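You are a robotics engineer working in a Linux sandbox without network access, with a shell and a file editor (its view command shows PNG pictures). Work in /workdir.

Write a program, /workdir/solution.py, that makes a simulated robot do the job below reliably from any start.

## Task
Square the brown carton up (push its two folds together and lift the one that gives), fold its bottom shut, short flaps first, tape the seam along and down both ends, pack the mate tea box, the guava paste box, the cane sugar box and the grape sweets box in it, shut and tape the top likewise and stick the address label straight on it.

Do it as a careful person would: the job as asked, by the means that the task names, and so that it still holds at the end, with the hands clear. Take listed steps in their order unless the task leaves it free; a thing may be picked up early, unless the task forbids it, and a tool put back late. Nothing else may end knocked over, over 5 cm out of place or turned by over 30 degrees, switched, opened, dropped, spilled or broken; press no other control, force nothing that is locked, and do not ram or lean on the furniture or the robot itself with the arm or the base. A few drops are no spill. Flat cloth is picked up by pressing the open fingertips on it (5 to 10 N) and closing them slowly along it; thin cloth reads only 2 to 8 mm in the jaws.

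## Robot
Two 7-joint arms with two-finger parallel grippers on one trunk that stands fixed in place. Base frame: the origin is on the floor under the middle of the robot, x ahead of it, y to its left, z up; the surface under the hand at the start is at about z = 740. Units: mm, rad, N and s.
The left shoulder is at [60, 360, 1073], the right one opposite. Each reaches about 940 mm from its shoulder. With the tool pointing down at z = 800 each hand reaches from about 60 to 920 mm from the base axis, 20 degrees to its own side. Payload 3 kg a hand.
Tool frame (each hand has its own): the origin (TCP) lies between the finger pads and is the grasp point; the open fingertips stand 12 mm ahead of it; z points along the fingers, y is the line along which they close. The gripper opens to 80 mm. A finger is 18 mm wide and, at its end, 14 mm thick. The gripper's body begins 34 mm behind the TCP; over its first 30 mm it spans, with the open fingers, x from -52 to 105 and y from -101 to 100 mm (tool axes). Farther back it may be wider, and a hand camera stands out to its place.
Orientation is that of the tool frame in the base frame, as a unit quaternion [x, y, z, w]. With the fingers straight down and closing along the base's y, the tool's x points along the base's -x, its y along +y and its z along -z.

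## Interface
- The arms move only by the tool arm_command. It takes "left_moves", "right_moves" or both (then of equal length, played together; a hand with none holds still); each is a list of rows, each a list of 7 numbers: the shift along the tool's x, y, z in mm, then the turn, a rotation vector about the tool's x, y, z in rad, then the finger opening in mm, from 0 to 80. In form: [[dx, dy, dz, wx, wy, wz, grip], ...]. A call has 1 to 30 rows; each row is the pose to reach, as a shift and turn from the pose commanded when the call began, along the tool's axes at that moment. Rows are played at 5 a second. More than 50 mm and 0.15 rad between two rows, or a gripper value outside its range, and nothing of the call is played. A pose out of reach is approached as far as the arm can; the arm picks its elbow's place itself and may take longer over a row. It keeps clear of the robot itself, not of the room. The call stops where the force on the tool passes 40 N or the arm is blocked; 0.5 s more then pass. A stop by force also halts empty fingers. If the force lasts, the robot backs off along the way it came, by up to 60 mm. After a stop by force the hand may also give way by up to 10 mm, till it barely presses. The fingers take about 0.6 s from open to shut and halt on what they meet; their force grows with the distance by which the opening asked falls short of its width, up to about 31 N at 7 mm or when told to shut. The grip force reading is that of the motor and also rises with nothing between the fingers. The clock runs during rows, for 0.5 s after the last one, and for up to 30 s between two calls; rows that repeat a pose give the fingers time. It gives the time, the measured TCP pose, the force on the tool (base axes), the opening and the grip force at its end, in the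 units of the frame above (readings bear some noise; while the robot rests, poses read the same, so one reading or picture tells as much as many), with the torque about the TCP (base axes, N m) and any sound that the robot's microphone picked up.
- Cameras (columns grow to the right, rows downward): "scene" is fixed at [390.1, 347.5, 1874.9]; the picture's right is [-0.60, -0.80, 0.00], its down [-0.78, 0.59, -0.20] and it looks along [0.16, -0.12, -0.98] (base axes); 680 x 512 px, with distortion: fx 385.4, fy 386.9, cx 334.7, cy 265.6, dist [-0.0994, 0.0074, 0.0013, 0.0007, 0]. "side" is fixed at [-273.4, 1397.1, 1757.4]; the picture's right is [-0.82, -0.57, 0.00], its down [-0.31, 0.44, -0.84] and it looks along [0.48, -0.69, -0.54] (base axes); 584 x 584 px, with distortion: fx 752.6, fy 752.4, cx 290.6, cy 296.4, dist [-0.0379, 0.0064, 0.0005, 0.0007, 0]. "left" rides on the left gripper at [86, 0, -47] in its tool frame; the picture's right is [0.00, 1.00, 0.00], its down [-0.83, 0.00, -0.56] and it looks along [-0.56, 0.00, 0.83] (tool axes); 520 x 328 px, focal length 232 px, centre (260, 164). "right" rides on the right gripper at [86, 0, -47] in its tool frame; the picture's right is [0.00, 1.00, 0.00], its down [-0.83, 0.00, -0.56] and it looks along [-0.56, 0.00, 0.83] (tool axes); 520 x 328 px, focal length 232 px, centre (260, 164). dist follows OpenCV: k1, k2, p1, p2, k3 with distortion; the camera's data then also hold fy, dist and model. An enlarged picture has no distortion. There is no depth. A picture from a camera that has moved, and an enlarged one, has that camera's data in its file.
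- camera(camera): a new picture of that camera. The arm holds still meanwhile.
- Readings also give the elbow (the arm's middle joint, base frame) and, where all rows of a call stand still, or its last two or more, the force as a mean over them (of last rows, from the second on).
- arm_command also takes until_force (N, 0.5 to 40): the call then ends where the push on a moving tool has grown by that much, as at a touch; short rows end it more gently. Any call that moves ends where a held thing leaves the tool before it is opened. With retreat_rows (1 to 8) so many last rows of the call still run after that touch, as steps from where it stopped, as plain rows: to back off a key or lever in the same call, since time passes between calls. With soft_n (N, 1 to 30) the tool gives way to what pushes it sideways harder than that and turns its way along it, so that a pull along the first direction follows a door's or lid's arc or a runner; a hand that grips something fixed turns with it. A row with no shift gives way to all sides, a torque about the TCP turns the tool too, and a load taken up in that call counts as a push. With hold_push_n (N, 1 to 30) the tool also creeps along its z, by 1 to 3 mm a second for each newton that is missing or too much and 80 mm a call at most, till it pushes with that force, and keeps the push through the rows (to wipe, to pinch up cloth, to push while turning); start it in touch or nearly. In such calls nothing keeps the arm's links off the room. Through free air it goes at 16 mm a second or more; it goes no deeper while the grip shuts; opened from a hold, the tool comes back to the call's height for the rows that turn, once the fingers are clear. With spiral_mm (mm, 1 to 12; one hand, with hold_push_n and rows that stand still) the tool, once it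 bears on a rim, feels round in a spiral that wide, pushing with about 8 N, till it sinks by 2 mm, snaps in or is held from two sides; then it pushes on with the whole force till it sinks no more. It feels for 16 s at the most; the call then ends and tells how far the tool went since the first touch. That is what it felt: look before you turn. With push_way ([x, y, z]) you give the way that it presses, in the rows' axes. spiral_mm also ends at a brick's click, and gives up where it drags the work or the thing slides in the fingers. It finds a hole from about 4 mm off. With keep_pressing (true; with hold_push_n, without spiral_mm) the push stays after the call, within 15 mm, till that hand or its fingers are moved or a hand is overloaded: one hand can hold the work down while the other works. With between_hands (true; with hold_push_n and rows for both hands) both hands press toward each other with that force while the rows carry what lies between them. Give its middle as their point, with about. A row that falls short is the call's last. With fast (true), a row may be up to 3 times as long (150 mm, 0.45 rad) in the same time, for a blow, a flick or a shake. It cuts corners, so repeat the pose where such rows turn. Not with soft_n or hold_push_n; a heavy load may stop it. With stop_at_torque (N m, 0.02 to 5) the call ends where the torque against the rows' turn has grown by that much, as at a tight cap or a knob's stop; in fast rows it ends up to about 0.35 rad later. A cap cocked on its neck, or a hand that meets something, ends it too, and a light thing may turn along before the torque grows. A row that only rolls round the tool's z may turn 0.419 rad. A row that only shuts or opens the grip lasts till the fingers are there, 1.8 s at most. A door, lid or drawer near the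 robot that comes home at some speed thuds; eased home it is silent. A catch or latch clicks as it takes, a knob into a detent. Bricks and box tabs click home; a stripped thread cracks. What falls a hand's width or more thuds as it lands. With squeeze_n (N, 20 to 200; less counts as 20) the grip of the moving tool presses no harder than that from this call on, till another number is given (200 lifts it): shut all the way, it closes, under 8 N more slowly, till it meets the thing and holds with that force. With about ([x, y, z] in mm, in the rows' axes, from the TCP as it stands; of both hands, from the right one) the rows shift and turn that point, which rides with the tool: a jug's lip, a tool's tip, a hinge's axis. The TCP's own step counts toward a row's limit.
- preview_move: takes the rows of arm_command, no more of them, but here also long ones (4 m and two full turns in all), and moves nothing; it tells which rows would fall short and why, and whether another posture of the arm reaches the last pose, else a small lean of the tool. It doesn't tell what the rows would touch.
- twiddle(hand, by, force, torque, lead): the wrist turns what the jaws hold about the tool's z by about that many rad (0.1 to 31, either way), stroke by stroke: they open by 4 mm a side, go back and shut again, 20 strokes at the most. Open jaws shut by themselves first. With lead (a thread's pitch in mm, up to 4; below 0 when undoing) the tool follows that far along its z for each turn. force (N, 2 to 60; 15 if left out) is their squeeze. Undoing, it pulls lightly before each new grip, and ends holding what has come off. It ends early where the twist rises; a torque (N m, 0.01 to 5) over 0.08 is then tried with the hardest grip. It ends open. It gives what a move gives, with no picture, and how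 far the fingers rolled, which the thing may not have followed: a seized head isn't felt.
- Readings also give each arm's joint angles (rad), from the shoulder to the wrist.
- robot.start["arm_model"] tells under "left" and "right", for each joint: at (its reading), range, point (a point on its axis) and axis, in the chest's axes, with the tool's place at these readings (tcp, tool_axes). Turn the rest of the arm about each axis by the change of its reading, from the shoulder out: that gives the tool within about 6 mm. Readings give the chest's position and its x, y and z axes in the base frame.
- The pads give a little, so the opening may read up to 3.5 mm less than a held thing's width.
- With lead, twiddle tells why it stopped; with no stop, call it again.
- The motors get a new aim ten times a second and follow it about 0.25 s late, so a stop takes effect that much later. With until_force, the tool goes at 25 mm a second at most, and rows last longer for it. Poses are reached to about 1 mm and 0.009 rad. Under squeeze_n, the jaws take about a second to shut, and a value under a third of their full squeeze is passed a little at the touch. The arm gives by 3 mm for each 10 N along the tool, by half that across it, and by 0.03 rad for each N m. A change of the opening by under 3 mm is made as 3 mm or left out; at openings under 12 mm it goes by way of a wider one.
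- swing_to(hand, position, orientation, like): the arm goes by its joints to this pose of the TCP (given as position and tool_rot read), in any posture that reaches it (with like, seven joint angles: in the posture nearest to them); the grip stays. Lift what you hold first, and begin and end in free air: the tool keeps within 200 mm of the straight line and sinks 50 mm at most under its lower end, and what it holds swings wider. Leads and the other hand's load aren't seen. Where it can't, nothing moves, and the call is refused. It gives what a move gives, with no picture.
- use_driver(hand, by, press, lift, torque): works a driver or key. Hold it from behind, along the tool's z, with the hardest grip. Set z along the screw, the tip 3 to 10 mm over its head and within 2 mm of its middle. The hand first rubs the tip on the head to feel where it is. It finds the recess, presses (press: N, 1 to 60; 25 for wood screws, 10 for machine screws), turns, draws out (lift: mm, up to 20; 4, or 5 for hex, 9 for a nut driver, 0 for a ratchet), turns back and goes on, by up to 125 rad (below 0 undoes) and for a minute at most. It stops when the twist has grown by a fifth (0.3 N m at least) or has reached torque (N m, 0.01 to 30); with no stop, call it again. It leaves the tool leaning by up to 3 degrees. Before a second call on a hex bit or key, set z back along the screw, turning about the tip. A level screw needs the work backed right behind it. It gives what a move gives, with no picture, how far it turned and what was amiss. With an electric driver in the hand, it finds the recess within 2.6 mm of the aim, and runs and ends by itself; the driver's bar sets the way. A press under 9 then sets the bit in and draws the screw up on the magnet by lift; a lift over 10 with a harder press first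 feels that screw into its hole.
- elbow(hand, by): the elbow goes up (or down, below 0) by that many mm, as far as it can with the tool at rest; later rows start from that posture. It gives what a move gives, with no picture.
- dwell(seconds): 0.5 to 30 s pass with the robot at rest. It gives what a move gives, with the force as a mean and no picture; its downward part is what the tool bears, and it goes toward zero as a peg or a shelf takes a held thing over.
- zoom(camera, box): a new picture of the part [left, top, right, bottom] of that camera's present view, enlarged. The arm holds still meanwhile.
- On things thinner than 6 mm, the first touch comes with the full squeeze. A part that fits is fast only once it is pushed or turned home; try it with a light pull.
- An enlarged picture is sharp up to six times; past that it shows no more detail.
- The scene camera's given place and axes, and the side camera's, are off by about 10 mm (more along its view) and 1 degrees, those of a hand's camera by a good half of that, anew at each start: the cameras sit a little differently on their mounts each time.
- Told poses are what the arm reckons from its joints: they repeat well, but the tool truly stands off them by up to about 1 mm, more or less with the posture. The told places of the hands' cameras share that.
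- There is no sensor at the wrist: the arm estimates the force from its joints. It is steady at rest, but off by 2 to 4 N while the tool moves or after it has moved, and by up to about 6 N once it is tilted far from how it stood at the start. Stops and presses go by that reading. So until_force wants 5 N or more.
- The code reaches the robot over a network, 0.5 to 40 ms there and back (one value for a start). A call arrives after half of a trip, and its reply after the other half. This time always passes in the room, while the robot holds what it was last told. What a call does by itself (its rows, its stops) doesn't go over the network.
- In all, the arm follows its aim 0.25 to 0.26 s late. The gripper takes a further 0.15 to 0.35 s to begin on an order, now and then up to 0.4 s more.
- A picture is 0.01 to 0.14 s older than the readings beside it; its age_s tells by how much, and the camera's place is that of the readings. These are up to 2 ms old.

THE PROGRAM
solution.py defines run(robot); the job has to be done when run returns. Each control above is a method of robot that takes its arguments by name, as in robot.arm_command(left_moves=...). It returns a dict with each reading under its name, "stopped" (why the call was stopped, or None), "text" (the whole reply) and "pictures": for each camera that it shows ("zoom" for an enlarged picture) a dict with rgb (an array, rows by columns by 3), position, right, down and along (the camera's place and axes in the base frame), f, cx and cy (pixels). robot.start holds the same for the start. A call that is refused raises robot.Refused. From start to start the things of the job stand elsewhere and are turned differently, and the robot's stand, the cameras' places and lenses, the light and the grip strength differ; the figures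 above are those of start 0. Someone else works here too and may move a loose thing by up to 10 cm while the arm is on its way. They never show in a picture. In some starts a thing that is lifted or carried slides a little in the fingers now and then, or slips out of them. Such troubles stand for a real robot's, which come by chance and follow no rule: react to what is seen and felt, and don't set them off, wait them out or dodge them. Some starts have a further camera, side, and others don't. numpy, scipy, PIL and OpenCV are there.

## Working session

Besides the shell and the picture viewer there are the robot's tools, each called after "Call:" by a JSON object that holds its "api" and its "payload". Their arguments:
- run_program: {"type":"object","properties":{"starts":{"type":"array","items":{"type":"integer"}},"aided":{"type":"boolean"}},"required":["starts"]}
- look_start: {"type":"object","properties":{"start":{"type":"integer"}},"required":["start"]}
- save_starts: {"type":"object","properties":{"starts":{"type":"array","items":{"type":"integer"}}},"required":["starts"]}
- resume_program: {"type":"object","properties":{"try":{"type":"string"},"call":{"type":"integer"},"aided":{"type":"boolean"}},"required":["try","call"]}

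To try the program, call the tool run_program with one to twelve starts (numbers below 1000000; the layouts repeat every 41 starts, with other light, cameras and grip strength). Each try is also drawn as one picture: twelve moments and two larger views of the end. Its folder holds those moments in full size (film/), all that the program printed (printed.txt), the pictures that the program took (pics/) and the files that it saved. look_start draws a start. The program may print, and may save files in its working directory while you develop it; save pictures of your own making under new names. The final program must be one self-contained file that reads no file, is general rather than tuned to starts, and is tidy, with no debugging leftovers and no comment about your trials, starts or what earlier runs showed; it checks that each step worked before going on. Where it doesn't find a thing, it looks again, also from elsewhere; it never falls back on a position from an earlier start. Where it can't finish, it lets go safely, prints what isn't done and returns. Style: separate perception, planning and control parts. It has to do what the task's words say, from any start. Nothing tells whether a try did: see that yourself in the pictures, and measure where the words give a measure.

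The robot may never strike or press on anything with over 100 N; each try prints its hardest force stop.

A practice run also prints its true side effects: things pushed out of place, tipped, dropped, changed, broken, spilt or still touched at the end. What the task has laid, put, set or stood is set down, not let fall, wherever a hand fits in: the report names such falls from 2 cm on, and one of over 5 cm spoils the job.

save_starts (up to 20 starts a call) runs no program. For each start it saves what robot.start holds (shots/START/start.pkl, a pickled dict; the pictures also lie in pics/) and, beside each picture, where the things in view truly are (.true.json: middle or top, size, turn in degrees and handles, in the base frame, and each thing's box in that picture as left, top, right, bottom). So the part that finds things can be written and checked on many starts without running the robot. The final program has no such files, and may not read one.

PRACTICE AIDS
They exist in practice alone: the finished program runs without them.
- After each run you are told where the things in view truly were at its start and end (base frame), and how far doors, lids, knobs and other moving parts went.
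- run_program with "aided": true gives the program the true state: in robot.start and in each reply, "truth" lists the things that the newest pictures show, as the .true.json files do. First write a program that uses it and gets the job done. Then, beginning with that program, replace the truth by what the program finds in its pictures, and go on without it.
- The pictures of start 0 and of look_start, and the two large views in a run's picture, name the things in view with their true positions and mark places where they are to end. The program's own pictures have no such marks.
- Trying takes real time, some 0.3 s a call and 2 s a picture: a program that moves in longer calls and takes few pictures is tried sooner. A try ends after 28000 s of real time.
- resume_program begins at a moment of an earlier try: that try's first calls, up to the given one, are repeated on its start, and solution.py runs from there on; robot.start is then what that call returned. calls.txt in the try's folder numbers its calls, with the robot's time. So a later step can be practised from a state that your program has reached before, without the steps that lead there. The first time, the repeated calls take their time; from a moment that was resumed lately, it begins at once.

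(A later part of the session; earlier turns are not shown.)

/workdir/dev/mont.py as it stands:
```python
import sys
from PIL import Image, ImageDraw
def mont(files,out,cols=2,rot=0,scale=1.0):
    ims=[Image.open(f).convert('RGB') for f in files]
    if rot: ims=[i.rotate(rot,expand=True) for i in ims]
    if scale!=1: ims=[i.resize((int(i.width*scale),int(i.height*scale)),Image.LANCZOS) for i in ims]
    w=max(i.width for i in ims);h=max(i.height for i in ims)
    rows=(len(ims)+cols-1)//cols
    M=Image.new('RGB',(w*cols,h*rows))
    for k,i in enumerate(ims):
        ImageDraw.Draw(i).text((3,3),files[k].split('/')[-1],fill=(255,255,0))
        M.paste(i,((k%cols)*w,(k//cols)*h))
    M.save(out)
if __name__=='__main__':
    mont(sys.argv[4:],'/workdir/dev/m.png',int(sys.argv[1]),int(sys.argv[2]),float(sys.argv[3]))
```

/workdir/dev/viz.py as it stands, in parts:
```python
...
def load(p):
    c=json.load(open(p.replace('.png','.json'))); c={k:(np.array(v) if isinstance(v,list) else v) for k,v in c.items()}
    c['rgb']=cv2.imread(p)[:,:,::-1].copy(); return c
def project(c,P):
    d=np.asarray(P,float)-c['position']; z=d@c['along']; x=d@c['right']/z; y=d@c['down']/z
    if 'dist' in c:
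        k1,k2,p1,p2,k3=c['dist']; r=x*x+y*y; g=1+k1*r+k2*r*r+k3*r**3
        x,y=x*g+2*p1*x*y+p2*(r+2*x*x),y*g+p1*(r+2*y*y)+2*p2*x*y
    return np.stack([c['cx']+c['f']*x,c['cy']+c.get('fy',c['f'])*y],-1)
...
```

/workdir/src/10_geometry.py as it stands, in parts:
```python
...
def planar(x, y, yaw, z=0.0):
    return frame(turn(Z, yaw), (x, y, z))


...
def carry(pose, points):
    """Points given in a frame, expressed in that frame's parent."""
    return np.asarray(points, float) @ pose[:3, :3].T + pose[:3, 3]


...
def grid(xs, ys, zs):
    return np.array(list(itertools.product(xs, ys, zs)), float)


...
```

Call:
{"api": "run_program", "payload": {"starts": [0,13,27,39,7,8], "aided": true}}

```text
start 0: the program ran to its end; ended at 14 s after 16 calls; force stops 0; side effects: none; picture: runs/050_start0/film.png
truly, at the start (base frame, mm): brown carton middle [575.0, 155.0, 742.0], turned -90.0 degrees; mate tea box middle [506.0, 385.0, 759.0], turned -136.0 degrees; brown carton inside top [520.0, 155.0, 818.0], turned -90.0 degrees; guava paste box middle [439.0, 528.0, 757.0], turned 87.0 degrees; cane sugar box middle [619.0, 355.0, 755.0], turned -63.0 degrees; grape sweets box middle [719.0, 391.0, 756.0], turned 103.0 degrees; address label middle [565.0, -370.0, 815.0], turned -90.0 degrees; brown carton back top flap middle [674.0, 5.0, 751.0], turned to 0.0 degrees (shut 90.0, open 0.0); brown carton back wall middle [575.0, 5.0, 751.0], turned to 178.0 degrees (shut 90.0, open 0.0); red tape gun middle [614.0, -218.0, 769.0], turned 5.0 degrees; brown carton back bottom flap middle [476.0, 5.0, 751.0], turned to 0.0 degrees (shut 90.0, open 0.0); brown carton front top flap middle [674.0, 155.0, 742.0], turned to 0.0 degrees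 (shut 90.0, open 0.0); brown carton left top flap middle [670.0, 190.0, 748.0], turned to 0.0 degrees (shut 90.0, open 0.0); brown carton left bottom flap middle [480.0, 190.0, 748.0], turned to 0.0 degrees (shut 90.0, open 0.0); table football ball middle [557.0, 554.0, 763.0], turned -176.0 degrees; brown carton left wall middle [575.0, 190.0, 748.0], turned to 2.0 degrees (shut 90.0, open 0.0)
truly, at the end (base frame, mm): brown carton middle [575.0, 155.0, 742.0], turned -90.0 degrees; mate tea box middle [506.0, 385.0, 759.0], turned -136.0 degrees; brown carton inside top [520.0, 155.0, 818.0], turned -90.0 degrees; guava paste box middle [439.0, 528.0, 757.0], turned 87.0 degrees; cane sugar box middle [619.0, 355.0, 755.0], turned -63.0 degrees; grape sweets box middle [719.0, 391.0, 756.0], turned 103.0 degrees; address label middle [565.0, -370.0, 815.0], turned -90.0 degrees; red tape gun middle [614.0, -218.0, 769.0], turned 5.0 degrees; brown carton left wall middle [575.0, 190.0, 748.0], turned to 2.0 degrees (shut 90.0, open 0.0); label feeder middle [591.0, -370.0, 777.0], turned -90.0 degrees; brown carton left top flap middle [670.0, 190.0, 748.0], turned to 0.0 degrees (shut 90.0, open 0.0); brown carton left bottom flap middle [480.0, 190.0, 748.0], turned to 0.0 degrees (shut 90.0, open 0.0); brown carton front top flap middle [674.0, 155.0, 742.0], turned to 0.0 degrees (shut 90.0, open 0.0); brown carton front bottom flap middle [476.0, 155.0, 742.0], turned to 0.0 degrees (shut 90.0, open 0.0); brown carton right wall middle [575.0, -30.0, 744.0], turned to 2.0 degrees (shut 90.0, open 0.0); brown carton back wall middle [575.0, 5.0, 751.0], turned to 178.0 degrees (shut 90.0, open 0.0)
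truly, parts that move: brown carton back top flap turns from 90 (shut) to 0 (open) degrees: 0 at the start, 0 to 0 on the way, 0 at the end; brown carton back wall turns from 90 (shut) to 0 (open) degrees: 178 at the start, 178 to 178 on the way, 178 at the end; brown carton back bottom flap turns from 90 (shut) to 0 (open) degrees: 0 at the start, 0 to 0 on the way, 0 at the end; brown carton front top flap turns from 90 (shut) to 0 (open) degrees: 0 at the start, 0 to 0 on the way, 0 at the end; brown carton left top flap turns from 90 (shut) to 0 (open) degrees: 0 at the start, 0 to 0 on the way, 0 at the end; brown carton left bottom flap turns from 90 (shut) to 0 (open) degrees: 0 at the start, 0 to 0 on the way, 0 at the end; brown carton left wall turns from 90 (shut) to 0 (open) degrees: 2 at the start, 2 to 2 on the way, 2 at the end; brown carton front bottom flap turns from 90 (shut) to 0 (open) degrees: 0 at the start, 0 to 0 on the way, 0 at the end
13.7 14.984550714492798 {'position': array([ 579.6, -284.7, 1177.8]), 'right': array([-1.    , -0.0026, -0.0028]), 'down': array([-0.0038,  0.828 ,  0.5606]), 'along': array([ 0.0009,  0.5607, -0.828 ]), 'f': 231.8, 'cx': 260.0, 'cy': 164.0, 'age_s': 0.041}
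{'table football ball': {'name': 'table football ball', 'centre': [557.0, 554.0, 763.0], 'size': [33.0, 33.0, 34.0], 'yaw': -176.0, 'tilt': 45, 'foot_top_z': [734.0, 792.0]}, 'small wooden dish': {'name': 'small wooden dish', 'centre': [560.0, 560.0, 754.0], 'size': [72.0, 70.0, 29.0], 'yaw': -90.0, 'tilt': 0, 'foot_top_z': [740.0, 769.0]}}

start 13: the program ran to its end; ended at 13 s after 16 calls; force stops 0; side effects: none; picture: runs/050_start13/film.png
truly, at the start (base frame, mm): brown carton middle [534.0, 14.0, 742.0], turned -69.0 degrees; mate tea box middle [472.0, 246.0, 759.0], turned 4.0 degrees; brown carton inside top [483.0, -6.0, 818.0], turned -69.0 degrees; guava paste box middle [484.0, 345.0, 757.0], turned 171.0 degrees; cane sugar box middle [695.0, 238.0, 755.0], turned 118.0 degrees; grape sweets box middle [594.0, 227.0, 756.0], turned -66.0 degrees; address label middle [658.0, -493.0, 815.0], turned -118.0 degrees; red tape gun middle [661.0, -323.0, 769.0], turned 8.0 degrees; brown carton back wall middle [588.0, -126.0, 751.0], turned to 178.0 degrees (shut 90.0, open 0.0); brown carton back bottom flap middle [495.0, -161.0, 751.0], turned to 0.0 degrees (shut 90.0, open 0.0); brown carton back top flap middle [680.0, -91.0, 751.0], turned to 0.0 degrees (shut 90.0, open 0.0); label feeder middle [680.0, -505.0, 777.0], turned -118.0 degrees; table football ball middle [491.0, 480.0, 763.0], turned -155.0 degrees; small wooden dish middle [492.0, 486.0, 754.0], turned -69.0 degrees; brown carton front bottom flap middle [442.0, -21.0, 742.0], turned to 0.0 degrees (shut 90.0, open 0.0); brown carton left top flap middle [610.0, 81.0, 748.0], turned to 0.0 degrees (shut 90.0, open 0.0)
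truly, at the end (base frame, mm): brown carton middle [534.0, 14.0, 742.0], turned -69.0 degrees; mate tea box middle [472.0, 246.0, 759.0], turned 4.0 degrees; brown carton inside top [483.0, -6.0, 818.0], turned -69.0 degrees; guava paste box middle [484.0, 345.0, 757.0], turned 171.0 degrees; cane sugar box middle [695.0, 238.0, 755.0], turned 118.0 degrees; grape sweets box middle [594.0, 227.0, 756.0], turned -66.0 degrees; address label middle [658.0, -493.0, 815.0], turned -118.0 degrees; brown carton back wall middle [588.0, -126.0, 751.0], turned to 178.0 degrees (shut 90.0, open 0.0); brown carton back bottom flap middle [495.0, -161.0, 751.0], turned to 0.0 degrees (shut 90.0, open 0.0); red tape gun middle [661.0, -323.0, 769.0], turned 8.0 degrees; brown carton left top flap middle [610.0, 81.0, 748.0], turned to 0.0 degrees (shut 90.0, open 0.0); brown carton back top flap middle [680.0, -91.0, 751.0], turned to 0.0 degrees (shut 90.0, open 0.0); brown carton left wall middle [522.0, 47.0, 748.0], turned to 2.0 degrees (shut 90.0, open 0.0); brown carton front top flap middle [626.0, 49.0, 742.0], turned to 0.0 degrees (shut 90.0, open 0.0); leaflet middle [857.0, 64.0, 873.0], turned -89.0 degrees; brown carton front bottom flap middle [442.0, -21.0, 742.0], turned to 0.0 degrees (shut 90.0, open 0.0)
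truly, parts that move: brown carton back wall turns from 90 (shut) to 0 (open) degrees: 178 at the start, 178 to 178 on the way, 178 at the end; brown carton back bottom flap turns from 90 (shut) to 0 (open) degrees: 0 at the start, 0 to 0 on the way, 0 at the end; brown carton back top flap turns from 90 (shut) to 0 (open) degrees: 0 at the start, 0 to 0 on the way, 0 at the end; brown carton front bottom flap turns from 90 (shut) to 0 (open) degrees: 0 at the start, 0 to 0 on the way, 0 at the end; brown carton left top flap turns from 90 (shut) to 0 (open) degrees: 0 at the start, 0 to 0 on the way, 0 at the end; brown carton right wall turns from 90 (shut) to 0 (open) degrees: 2 at the start, 2 to 2 on the way, 2 at the end; brown carton left wall turns from 90 (shut) to 0 (open) degrees: 2 at the start, 2 to 2 on the way, 2 at the end; brown carton front top flap turns from 90 (shut) to 0 (open) degrees: 0 at the start, 0 to 0 on the way, 0 at the end
12.6 13.456727981567383 {'position': array([ 580.2, -285.9, 1178. ]), 'right': array([-1.    , -0.0014, -0.0015]), 'down': array([-0.002 ,  0.8292,  0.5588]), 'along': array([ 4.000e-04,  5.588e-01, -8.292e-01]), 'f': 231.8, 'cx': 260.0, 'cy': 164.0, 'age_s': 0.047}
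{'table football ball': {'name': 'table football ball', 'centre': [491.0, 480.0, 763.0], 'size': [33.0, 33.0, 34.0], 'yaw': -155.0, 'tilt': 45, 'foot_top_z': [734.0, 792.0]}, 'small wooden dish': {'name': 'small wooden dish', 'centre': [492.0, 486.0, 754.0], 'size': [72.0, 70.0, 29.0], 'yaw': -69.0, 'tilt': 0, 'foot_top_z': [740.0, 769.0]}, 'leaflet': {'name': 'leaflet', 'centre': [857.0, 64.0, 873.0], 'size': [420.0, 193.0, 265.0], 'yaw': -89.0, 'tilt': 0, 'foot_top_z': [740.0, 1005.0]}}

start 27: the program ran to its end; ended at 13 s after 16 calls; force stops 0; side effects: none; picture: runs/050_start27/film.png
truly, at the start (base frame, mm): brown carton middle [586.0, 108.0, 742.0], turned 13.0 degrees; mate tea box middle [512.0, 327.0, 759.0], turned -61.0 degrees; brown carton inside top [598.0, 55.0, 818.0], turned 13.0 degrees; guava paste box middle [551.0, 512.0, 757.0], turned -28.0 degrees; cane sugar box middle [634.0, 339.0, 755.0], turned 122.0 degrees; grape sweets box middle [777.0, 540.0, 756.0], turned 113.0 degrees; address label middle [604.0, -333.0, 815.0], turned -86.0 degrees; table football ball middle [564.0, 638.0, 763.0], turned -159.0 degrees; brown carton left bottom flap middle [574.0, 7.0, 748.0], turned to 0.0 degrees (shut 90.0, open 0.0); small wooden dish middle [565.0, 644.0, 754.0], turned -73.0 degrees; brown carton front bottom flap middle [609.0, 11.0, 742.0], turned to 0.0 degrees (shut 90.0, open 0.0); brown carton left wall middle [552.0, 100.0, 748.0], turned to 2.0 degrees (shut 90.0, open 0.0); red tape gun middle [682.0, -117.0, 769.0], turned 23.0 degrees; brown carton front top flap middle [563.0, 204.0, 742.0], turned to 0.0 degrees (shut 90.0, open 0.0); brown carton left top flap middle [530.0, 192.0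, 748.0], turned to 0.0 degrees (shut 90.0, open 0.0); brown carton back top flap middle [709.0, 238.0, 751.0], turned to 0.0 degrees (shut 90.0, open 0.0)
truly, at the end (base frame, mm): brown carton middle [586.0, 108.0, 742.0], turned 13.0 degrees; mate tea box middle [512.0, 327.0, 759.0], turned -61.0 degrees; brown carton inside top [598.0, 55.0, 818.0], turned 13.0 degrees; guava paste box middle [551.0, 512.0, 757.0], turned -28.0 degrees; cane sugar box middle [634.0, 339.0, 755.0], turned 122.0 degrees; grape sweets box middle [777.0, 540.0, 756.0], turned 113.0 degrees; address label middle [604.0, -333.0, 815.0], turned -86.0 degrees; label feeder middle [630.0, -331.0, 777.0], turned -86.0 degrees; brown carton left top flap middle [530.0, 192.0, 748.0], turned to 0.0 degrees (shut 90.0, open 0.0); brown carton front top flap middle [563.0, 204.0, 742.0], turned to 0.0 degrees (shut 90.0, open 0.0); red tape gun middle [682.0, -117.0, 769.0], turned 23.0 degrees; brown carton left wall middle [552.0, 100.0, 748.0], turned to 2.0 degrees (shut 90.0, open 0.0); brown carton back top flap middle [709.0, 238.0, 751.0], turned to 0.0 degrees (shut 90.0, open 0.0); brown carton back wall middle [732.0, 142.0, 751.0], turned to 178.0 degrees (shut 90.0, open 0.0); brown carton left bottom flap middle [574.0, 7.0, 748.0], turned to 0.0 degrees (shut 90.0, open 0.0); brown carton front bottom flap middle [609.0, 11.0, 742.0], turned to 0.0 degrees (shut 90.0, open 0.0)
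truly, parts that move: brown carton left bottom flap turns from 90 (shut) to 0 (open) degrees: 0 at the start, 0 to 0 on the way, 0 at the end; brown carton front bottom flap turns from 90 (shut) to 0 (open) degrees: 0 at the start, 0 to 0 on the way, 0 at the end; brown carton left wall turns from 90 (shut) to 0 (open) degrees: 2 at the start, 2 to 2 on the way, 2 at the end; brown carton front top flap turns from 90 (shut) to 0 (open) degrees: 0 at the start, 0 to 0 on the way, 0 at the end; brown carton left top flap turns from 90 (shut) to 0 (open) degrees: 0 at the start, 0 to 0 on the way, 0 at the end; brown carton back top flap turns from 90 (shut) to 0 (open) degrees: 0 at the start, 0 to 0 on the way, 0 at the end; brown carton right top flap turns from 90 (shut) to 0 (open) degrees: -0 at the start, -0 to -0 on the way, -0 at the end; brown carton back wall turns from 90 (shut) to 0 (open) degrees: 178 at the start, 178 to 178 on the way, 178 at the end
13.4 15.513718843460083 {'position': array([ 580.1, -284.4, 1177.5]), 'right': array([-1.0e+00, -5.4e-03,  6.0e-04]), 'down': array([-0.0042,  0.8281,  0.5605]), 'along': array([-0.0035,  0.5605, -0.8281]), 'f': 231.8, 'cx': 260.0, 'cy': 164.0, 'age_s': 0.047}
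{'table football ball': {'name': 'table football ball', 'centre': [564.0, 638.0, 763.0], 'size': [33.0, 33.0, 34.0], 'yaw': -159.0, 'tilt': 45, 'foot_top_z': [734.0, 792.0]}}

start 39: the program ran to its end; ended at 13 s after 16 calls; force stops 0; side effects: none; picture: runs/050_start39/film.png
truly, at the start (base frame, mm): brown carton middle [733.0, 35.0, 742.0], turned -94.0 degrees; mate tea box middle [595.0, 216.0, 759.0], turned -17.0 degrees; brown carton inside top [679.0, 39.0, 818.0], turned -94.0 degrees; guava paste box middle [633.0, 339.0, 757.0], turned 96.0 degrees; cane sugar box middle [760.0, 280.0, 755.0], turned -158.0 degrees; grape sweets box middle [836.0, 390.0, 756.0], turned 126.0 degrees; address label middle [735.0, -493.0, 815.0], turned -97.0 degrees; table football ball middle [697.0, 462.0, 763.0], turned 145.0 degrees; small wooden dish middle [703.0, 465.0, 754.0], turned -129.0 degrees; red tape gun middle [710.0, -330.0, 769.0], turned 0.0 degrees; brown carton back bottom flap middle [624.0, -107.0, 751.0], turned to 0.0 degrees (shut 90.0, open 0.0); brown carton back wall middle [722.0, -114.0, 751.0], turned to 178.0 degrees (shut 90.0, open 0.0); brown carton left bottom flap middle [641.0, 77.0, 748.0], turned to 0.0 degrees (shut 90.0, open 0.0); brown carton back top flap middle [821.0, -121.0, 751.0], turned to 0.0 degrees (shut 90.0, open 0.0); brown carton front bottom flap middle [635.0, 43.0, 742.0], turned to 0.0 degrees (shut 90.0, open 0.0); brown carton left wall middle [736.0, 70.0, 748.0], turned to 2.0 degrees (shut 90.0, open 0.0)
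truly, at the end (base frame, mm): brown carton middle [733.0, 35.0, 742.0], turned -94.0 degrees; mate tea box middle [595.0, 216.0, 759.0], turned -17.0 degrees; brown carton inside top [679.0, 39.0, 818.0], turned -94.0 degrees; guava paste box middle [633.0, 339.0, 757.0], turned 96.0 degrees; cane sugar box middle [760.0, 280.0, 755.0], turned -158.0 degrees; grape sweets box middle [836.0, 390.0, 756.0], turned 126.0 degrees; address label middle [735.0, -493.0, 815.0], turned -97.0 degrees; brown carton back bottom flap middle [624.0, -107.0, 751.0], turned to 0.0 degrees (shut 90.0, open 0.0); brown carton left bottom flap middle [641.0, 77.0, 748.0], turned to 0.0 degrees (shut 90.0, open 0.0); brown carton right wall middle [720.0, -149.0, 744.0], turned to 2.0 degrees (shut 90.0, open 0.0); red tape gun middle [710.0, -330.0, 769.0], turned 0.0 degrees; brown carton back wall middle [722.0, -114.0, 751.0], turned to 178.0 degrees (shut 90.0, open 0.0); brown carton front bottom flap middle [635.0, 43.0, 742.0], turned to 0.0 degrees (shut 90.0, open 0.0); brown carton left wall middle [736.0, 70.0, 748.0], turned to 2.0 degrees (shut 90.0, open 0.0)
truly, parts that move: brown carton back bottom flap turns from 90 (shut) to 0 (open) degrees: 0 at the start, 0 to 0 on the way, 0 at the end; brown carton back wall turns from 90 (shut) to 0 (open) degrees: 178 at the start, 178 to 178 on the way, 178 at the end; brown carton left bottom flap turns from 90 (shut) to 0 (open) degrees: 0 at the start, 0 to 0 on the way, 0 at the end; brown carton back top flap turns from 90 (shut) to 0 (open) degrees: 0 at the start, 0 to 0 on the way, 0 at the end; brown carton front bottom flap turns from 90 (shut) to 0 (open) degrees: 0 at the start, 0 to 0 on the way, 0 at the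 end; brown carton left wall turns from 90 (shut) to 0 (open) degrees: 2 at the start, 2 to 2 on the way, 2 at the end; brown carton right wall turns from 90 (shut) to 0 (open) degrees: 2 at the start, 2 to 2 on the way, 2 at the end
12.6 14.592108011245728 {'position': array([ 581.3, -285.8, 1178.3]), 'right': array([-1.0e+00, -3.6e-03, -7.0e-04]), 'down': array([-0.0034,  0.8295,  0.5585]), 'along': array([-0.0015,  0.5585, -0.8295]), 'f': 231.8, 'cx': 260.0, 'cy': 164.0, 'age_s': 0.032}
{'table football ball': {'name': 'table football ball', 'centre': [697.0, 462.0, 763.0], 'size': [33.0, 33.0, 34.0], 'yaw': 145.0, 'tilt': 45, 'foot_top_z': [734.0, 792.0]}, 'small wooden dish': {'name': 'small wooden dish', 'centre': [703.0, 465.0, 754.0], 'size': [72.0, 70.0, 29.0], 'yaw': -129.0, 'tilt': 0, 'foot_top_z': [740.0, 769.0]}}

start 7: the program ran to its end; ended at 13 s after 16 calls; force stops 0; side effects: none; picture: runs/050_start7/film.png
truly, at the start (base frame, mm): brown carton middle [630.0, -12.0, 742.0], turned -97.0 degrees; mate tea box middle [542.0, 169.0, 759.0], turned 5.0 degrees; brown carton inside top [575.0, -6.0, 818.0], turned -97.0 degrees; guava paste box middle [536.0, 276.0, 757.0], turned 3.0 degrees; cane sugar box middle [726.0, 164.0, 755.0], turned 163.0 degrees; grape sweets box middle [679.0, 282.0, 756.0], turned 137.0 degrees; address label middle [679.0, -529.0, 815.0], turned -102.0 degrees; brown carton back bottom flap middle [514.0, -150.0, 751.0], turned to 0.0 degrees (shut 90.0, open 0.0); table football ball middle [507.0, 415.0, 763.0], turned -175.0 degrees; brown carton back wall middle [612.0, -161.0, 751.0], turned to 178.0 degrees (shut 90.0, open 0.0); small wooden dish middle [511.0, 421.0, 754.0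], turned -89.0 degrees; brown carton front bottom flap middle [531.0, -1.0, 742.0], turned to 0.0 degrees (shut 90.0, open 0.0); brown carton left bottom flap middle [539.0, 34.0, 748.0], turned to 0.0 degrees (shut 90.0, open 0.0); brown carton left wall middle [634.0, 22.0, 748.0], turned to 2.0 degrees (shut 90.0, open 0.0); brown carton back top flap middle [710.0, -173.0, 751.0], turned to 0.0 degrees (shut 90.0, open 0.0); red tape gun middle [602.0, -353.0, 769.0], turned 6.0 degrees
truly, at the end (base frame, mm): brown carton middle [630.0, -12.0, 742.0], turned -97.0 degrees; mate tea box middle [542.0, 169.0, 759.0], turned 5.0 degrees; brown carton inside top [575.0, -6.0, 818.0], turned -97.0 degrees; guava paste box middle [536.0, 276.0, 757.0], turned 3.0 degrees; cane sugar box middle [726.0, 164.0, 755.0], turned 163.0 degrees; grape sweets box middle [679.0, 282.0, 756.0], turned 137.0 degrees; address label middle [679.0, -529.0, 815.0], turned -102.0 degrees; brown carton back wall middle [612.0, -161.0, 751.0], turned to 178.0 degrees (shut 90.0, open 0.0); brown carton back bottom flap middle [514.0, -150.0, 751.0], turned to 0.0 degrees (shut 90.0, open 0.0); red tape gun middle [602.0, -353.0, 769.0], turned 6.0 degrees; brown carton back top flap middle [710.0, -173.0, 751.0], turned to 0.0 degrees (shut 90.0, open 0.0); brown carton left bottom flap middle [539.0, 34.0, 748.0], turned to 0.0 degrees (shut 90.0, open 0.0); brown carton left wall middle [634.0, 22.0, 748.0], turned to 2.0 degrees (shut 90.0, open 0.0); table football ball middle [507.0, 415.0, 763.0], turned -175.0 degrees; brown carton front bottom flap middle [531.0, -1.0, 742.0], turned to 0.0 degrees (shut 90.0, open 0.0); small wooden dish middle [511.0, 421.0, 754.0], turned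 -89.0 degrees
truly, parts that move: brown carton back bottom flap turns from 90 (shut) to 0 (open) degrees: 0 at the start, 0 to 0 on the way, 0 at the end; brown carton back wall turns from 90 (shut) to 0 (open) degrees: 178 at the start, 178 to 178 on the way, 178 at the end; brown carton front bottom flap turns from 90 (shut) to 0 (open) degrees: 0 at the start, 0 to 0 on the way, 0 at the end; brown carton left bottom flap turns from 90 (shut) to 0 (open) degrees: 0 at the start, 0 to 0 on the way, 0 at the end; brown carton left wall turns from 90 (shut) to 0 (open) degrees: 2 at the start, 2 to 2 on the way, 2 at the end; brown carton back top flap turns from 90 (shut) to 0 (open) degrees: 0 at the start, 0 to 0 on the way, 0 at the end
13.0 14.240299940109253 {'position': array([ 579.1, -284.7, 1177.9]), 'right': array([-1.e+00, -2.e-03,  6.e-04]), 'down': array([-0.0013,  0.8287,  0.5596]), 'along': array([-0.0016,  0.5596, -0.8287]), 'f': 231.8, 'cx': 260.0, 'cy': 164.0, 'age_s': 0.048}
{'table football ball': {'name': 'table football ball', 'centre': [507.0, 415.0, 763.0], 'size': [33.0, 33.0, 34.0], 'yaw': -175.0, 'tilt': 45, 'foot_top_z': [734.0, 792.0]}, 'small wooden dish': {'name': 'small wooden dish', 'centre': [511.0, 421.0, 754.0], 'size': [72.0, 70.0, 29.0], 'yaw': -89.0, 'tilt': 0, 'foot_top_z': [740.0, 769.0]}}

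start 8: the program ran to its end; ended at 14 s after 16 calls; force stops 0; side effects: none; picture: runs/050_start8/film.png
truly, at the start (base frame, mm): brown carton middle [712.0, 32.0, 742.0], turned -121.0 degrees; mate tea box middle [703.0, 255.0, 759.0], turned 170.0 degrees; brown carton inside top [665.0, 60.0, 818.0], turned -121.0 degrees; guava paste box middle [570.0, 312.0, 757.0], turned 174.0 degrees; cane sugar box middle [865.0, 261.0, 755.0], turned 145.0 degrees; grape sweets box middle [896.0, 387.0, 756.0], turned -46.0 degrees; address label middle [632.0, -485.0, 815.0], turned -84.0 degrees; brown carton right bottom flap middle [536.0, -79.0, 744.0], turned to -0.0 degrees (shut 90.0, open 0.0); brown carton back wall middle [636.0, -97.0, 751.0], turned to 178.0 degrees (shut 90.0, open 0.0); brown carton back bottom flap middle [551.0, -46.0, 751.0], turned to 0.0 degrees (shut 90.0, open 0.0); brown carton back top flap middle [720.0, -148.0, 751.0], turned to 0.0 degrees (shut 90.0, open 0.0); red tape gun middle [692.0, -325.0, 769.0], turned -1.0 degrees; table football ball middle [688.0, 374.0, 763.0], turned -167.0 degrees; small wooden dish middle [691.0, 380.0, 754.0], turned -81.0 degrees; brown carton front bottom flap middle [627.0, 82.0, 742.0], turned to 0.0 degrees (shut 90.0, open 0.0); brown carton left wall middle [730.0, 62.0, 748.0], turned to 2.0 degrees (shut 90.0, open 0.0)
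truly, at the end (base frame, mm): brown carton middle [712.0, 32.0, 742.0], turned -121.0 degrees; mate tea box middle [703.0, 255.0, 759.0], turned 170.0 degrees; brown carton inside top [665.0, 60.0, 818.0], turned -121.0 degrees; guava paste box middle [570.0, 312.0, 757.0], turned 174.0 degrees; cane sugar box middle [865.0, 261.0, 755.0], turned 145.0 degrees; grape sweets box middle [896.0, 387.0, 756.0], turned -46.0 degrees; address label middle [632.0, -485.0, 815.0], turned -84.0 degrees; brown carton back wall middle [636.0, -97.0, 751.0], turned to 178.0 degrees (shut 90.0, open 0.0); brown carton left bottom flap middle [649.0, 111.0, 748.0], turned to 0.0 degrees (shut 90.0, open 0.0); red tape gun middle [692.0, -325.0, 769.0], turned -1.0 degrees; brown carton back top flap middle [720.0, -148.0, 751.0], turned to 0.0 degrees (shut 90.0, open 0.0); brown carton front bottom flap middle [627.0, 82.0, 742.0], turned to 0.0 degrees (shut 90.0, open 0.0); brown carton back bottom flap middle [551.0, -46.0, 751.0], turned to 0.0 degrees (shut 90.0, open 0.0); table football ball middle [688.0, 374.0, 763.0], turned -167.0 degrees; brown carton left wall middle [730.0, 62.0, 748.0], turned to 2.0 degrees (shut 90.0, open 0.0); small wooden dish middle [691.0, 380.0, 754.0], turned -81.0 degrees
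truly, parts that move: brown carton right bottom flap turns from 90 (shut) to 0 (open) degrees: -0 at the start, -0 to -0 on the way, -0 at the end; brown carton back wall turns from 90 (shut) to 0 (open) degrees: 178 at the start, 178 to 178 on the way, 178 at the end; brown carton back bottom flap turns from 90 (shut) to 0 (open) degrees: 0 at the start, 0 to 0 on the way, 0 at the end; brown carton back top flap turns from 90 (shut) to 0 (open) degrees: 0 at the start, 0 to 0 on the way, 0 at the end; brown carton front bottom flap turns from 90 (shut) to 0 (open) degrees: 0 at the start, 0 to 0 on the way, 0 at the end; brown carton left wall turns from 90 (shut) to 0 (open) degrees: 2 at the start, 2 to 2 on the way, 2 at the end; brown carton right wall turns from 90 (shut) to 0 (open) degrees: 2 at the start, 2 to 2 on the way, 2 at the end; brown carton right top flap turns from 90 (shut) to 0 (open) degrees: -0 at the start, -0 to -0 on the way, -0 at the end
14.4 14.261580467224121 {'position': array([ 580.9, -285.9, 1177.1]), 'right': array([-1.    ,  0.0022, -0.0017]), 'down': array([0.0009, 0.8252, 0.5649]), 'along': array([ 0.0026,  0.5649, -0.8252]), 'f': 231.8, 'cx': 260.0, 'cy': 164.0, 'age_s': 0.068}
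{'table football ball': {'name': 'table football ball', 'centre': [688.0, 374.0, 763.0], 'size': [33.0, 33.0, 34.0], 'yaw': -167.0, 'tilt': 45, 'foot_top_z': [734.0, 792.0]}, 'small wooden dish': {'name': 'small wooden dish', 'centre': [691.0, 380.0, 754.0], 'size': [72.0, 70.0, 29.0], 'yaw': -81.0, 'tilt': 0, 'foot_top_z': [740.0, 769.0]}}
```

```bash
cd /workdir; ls runs | tail -7; ls runs/$(ls runs | tail -1) runs/$(ls runs | tail -1)/pics
```

```text
049_start0
050_start0
050_start13
050_start27
050_start39
050_start7
050_start8
runs/050_start8:
calls.txt
film
film.png
pics
printed.txt
solution.py
survey.pkl

runs/050_start8/pics:
000_left.json
000_left.png
000_right.json
000_right.png
000_scene.json
000_scene.png
000_side.json
000_side.png
003_left.json
003_left.png
004_right.json
004_right.png
007_left.json
007_left.png
008_right.json
008_right.png
010_left.json
010_left.png
011_right.json
011_right.png
014_left.json
014_left.png
015_right.json
015_right.png
017_left.json
017_left.png
018_right.json
018_right.png
```

```bash
cd /workdir
P=runs/050_start13/pics; python3 dev/mont.py 3 0 1 $P/003_left.png $P/007_left.png $P/010_left.png $P/014_left.png $P/017_left.png $P/004_right.png $P/008_right.png $P/011_right.png $P/015_right.png
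```

```text
(no output)
```

View /workdir/dev/m.png

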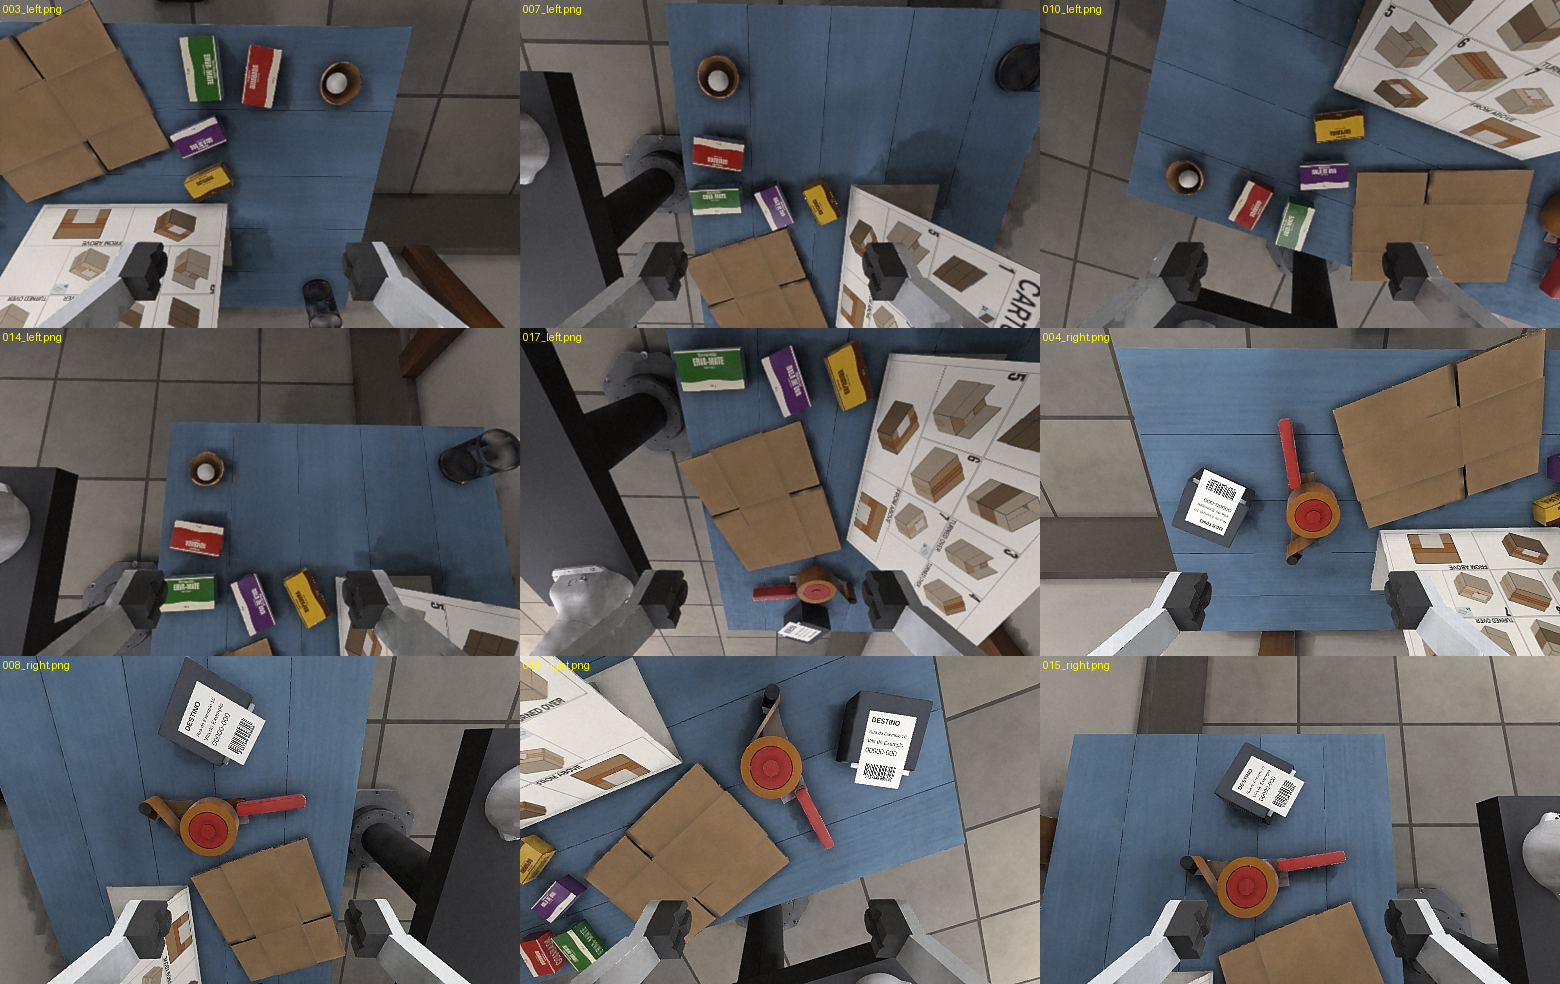

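```bash
cd /workdir; python3 -c "import cv2,scipy;print(cv2.__version__,scipy.__version__)"; cat > dev/ld.py <<'E'
import glob,pickle,sys,time
sys.path.insert(0,'/workdir/dev')
exec(''.join(open(f).read() for f in sorted(glob.glob('/workdir/src/*.py'))))
from viz import hcat,vcat,save
np.set_printoptions(precision=1,suppress=True,linewidth=200)
E
cat > dev/t9.py <<'E'
exec(open('/workdir/dev/ld.py').read())
import viz,json
np.set_printoptions(precision=2)
# colour statistics in the start pictures of many starts: table, carton, boxes, gun handle, label
rows={}
for s in list(range(43))+[82,83]:
    for cam in('left','right','scene'):
        c=viz.load(f'shots/{s}/pics/000_{cam}.png'); th={o['name']:o for o in json.load(open(f'shots/{s}/pics/000_{cam}.true.json'))['things']}
        if cam=='scene': continue
        im=cv2.GaussianBlur(c['rgb'].astype(np.float32),(0,0),1); L=np.log(im+6); ch=np.dstack([L[...,0]-L[...,1],L[...,2]-L[...,1]])
        blue=(ch[...,1]-ch[...,0])>.35
        if blue.sum()<3000: print('little blue',s,cam,blue.sum()); continue
        tb=np.median(ch[blue],0); tl=np.median(L[...,1][blue]); rows.setdefault('table',[]).append([*tb,tl])
        for n,o in th.items():
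            if n=='brown carton': P=carry(planar(*o['centre'][:2],o['yaw'],748),grid(range(-60,61,20),range(-40,41,20),[0]))
            elif 'box' in n: P=carry(planar(*o['centre'][:2],o['yaw'],o['foot_top_z'][1]),grid(range(-36,37,6),range(-10,11,5),[0]))
            elif 'gun' in n: P=carry(planar(*o['handles'][0][:2],o['yaw'],775),grid(range(-40,41,6),[0],[0]))
            elif n=='address label': P=carry(planar(*o['centre'][:2],o['yaw'],815),grid(range(-28,29,6),range(-45,46,6),[0]))
            else: continue
            uv=viz.project(c,P).astype(int); ok=(uv[:,0]>0)&(uv[:,0]<520)&(uv[:,1]>0)&(uv[:,1]<235)
            if ok.mean()>.9:
                uv=uv[ok]; rows.setdefault(n,[]).append([*(np.median(ch[uv[:,1],uv[:,0]],0)-tb),np.median(L[uv[:,1],uv[:,0],1])-tl])
for n,v in rows.items(): v=np.array(v); print('%-18s'%n,len(v),'med',np.median(v,0),'p5',np.percentile(v,5,0),'p95',np.percentile(v,95,0),'min',v.min(0),'max',v.max(0))
E
python3 dev/t9.py
```

```text
4.12.0 1.16.1
little blue 1 right 0
little blue 5 right 1219
little blue 9 right 2603
little blue 17 left 8
little blue 17 right 0
little blue 20 right 0
little blue 21 right 0
little blue 22 right 0
little blue 25 left 0
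little blue 26 left 0
little blue 27 right 12
little blue 28 left 2916
little blue 28 right 0
little blue 29 left 124
little blue 29 right 0
little blue 31 left 1217
little blue 33 right 413
little blue 34 left 76
little blue 35 left 38
little blue 39 left 6
little blue 41 left 186
little blue 41 right 119
table              68 med [-0.22  0.19  4.57] p5 [-0.27  0.15  4.39] p95 [-0.19  0.23  4.81] min [-0.43  0.14  4.09] max [-0.17  0.34  4.86]
brown carton       62 med [ 0.42 -0.47  0.11] p5 [ 0.41 -0.48 -0.02] p95 [ 0.43 -0.46  0.18] min [ 0.4  -0.49 -0.13] max [ 0.44 -0.46  0.2 ]
mate tea box       32 med [-0.29 -0.84 -0.06] p5 [-0.39 -0.98 -0.2 ] p95 [-0.21 -0.78  0.07] min [-0.4  -1.01 -0.27] max [-0.2  -0.75  0.08]
guava paste box    30 med [ 1.28 -0.35 -0.68] p5 [ 0.72 -0.38 -0.84] p95 [ 1.37 -0.22  0.13] min [ 0.45 -0.39 -0.87] max [ 1.45 -0.18  0.6 ]
cane sugar box     41 med [ 0.44 -1.19  0.38] p5 [ 0.43 -1.25  0.24] p95 [ 0.46 -1.1   0.52] min [ 0.42 -1.36  0.18] max [ 0.46 -1.07  0.57]
grape sweets box   22 med [ 0.6   0.3  -0.51] p5 [ 0.45  0.06 -0.65] p95 [ 0.67  0.37 -0.21] min [ 0.43  0.   -0.66] max [ 0.72  0.44 -0.19]
red tape gun       23 med [ 1.12 -0.23 -0.57] p5 [ 0.95 -0.27 -0.92] p95 [ 1.22 -0.19 -0.28] min [ 0.92 -0.28 -0.96] max [ 1.23 -0.13 -0.27]
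address label      10 med [ 0.21 -0.19  0.78] p5 [ 0.21 -0.19  0.72] p95 [ 0.22 -0.18  0.87] min [ 0.21 -0.19  0.72] max [ 0.22 -0.17  0.88]
```

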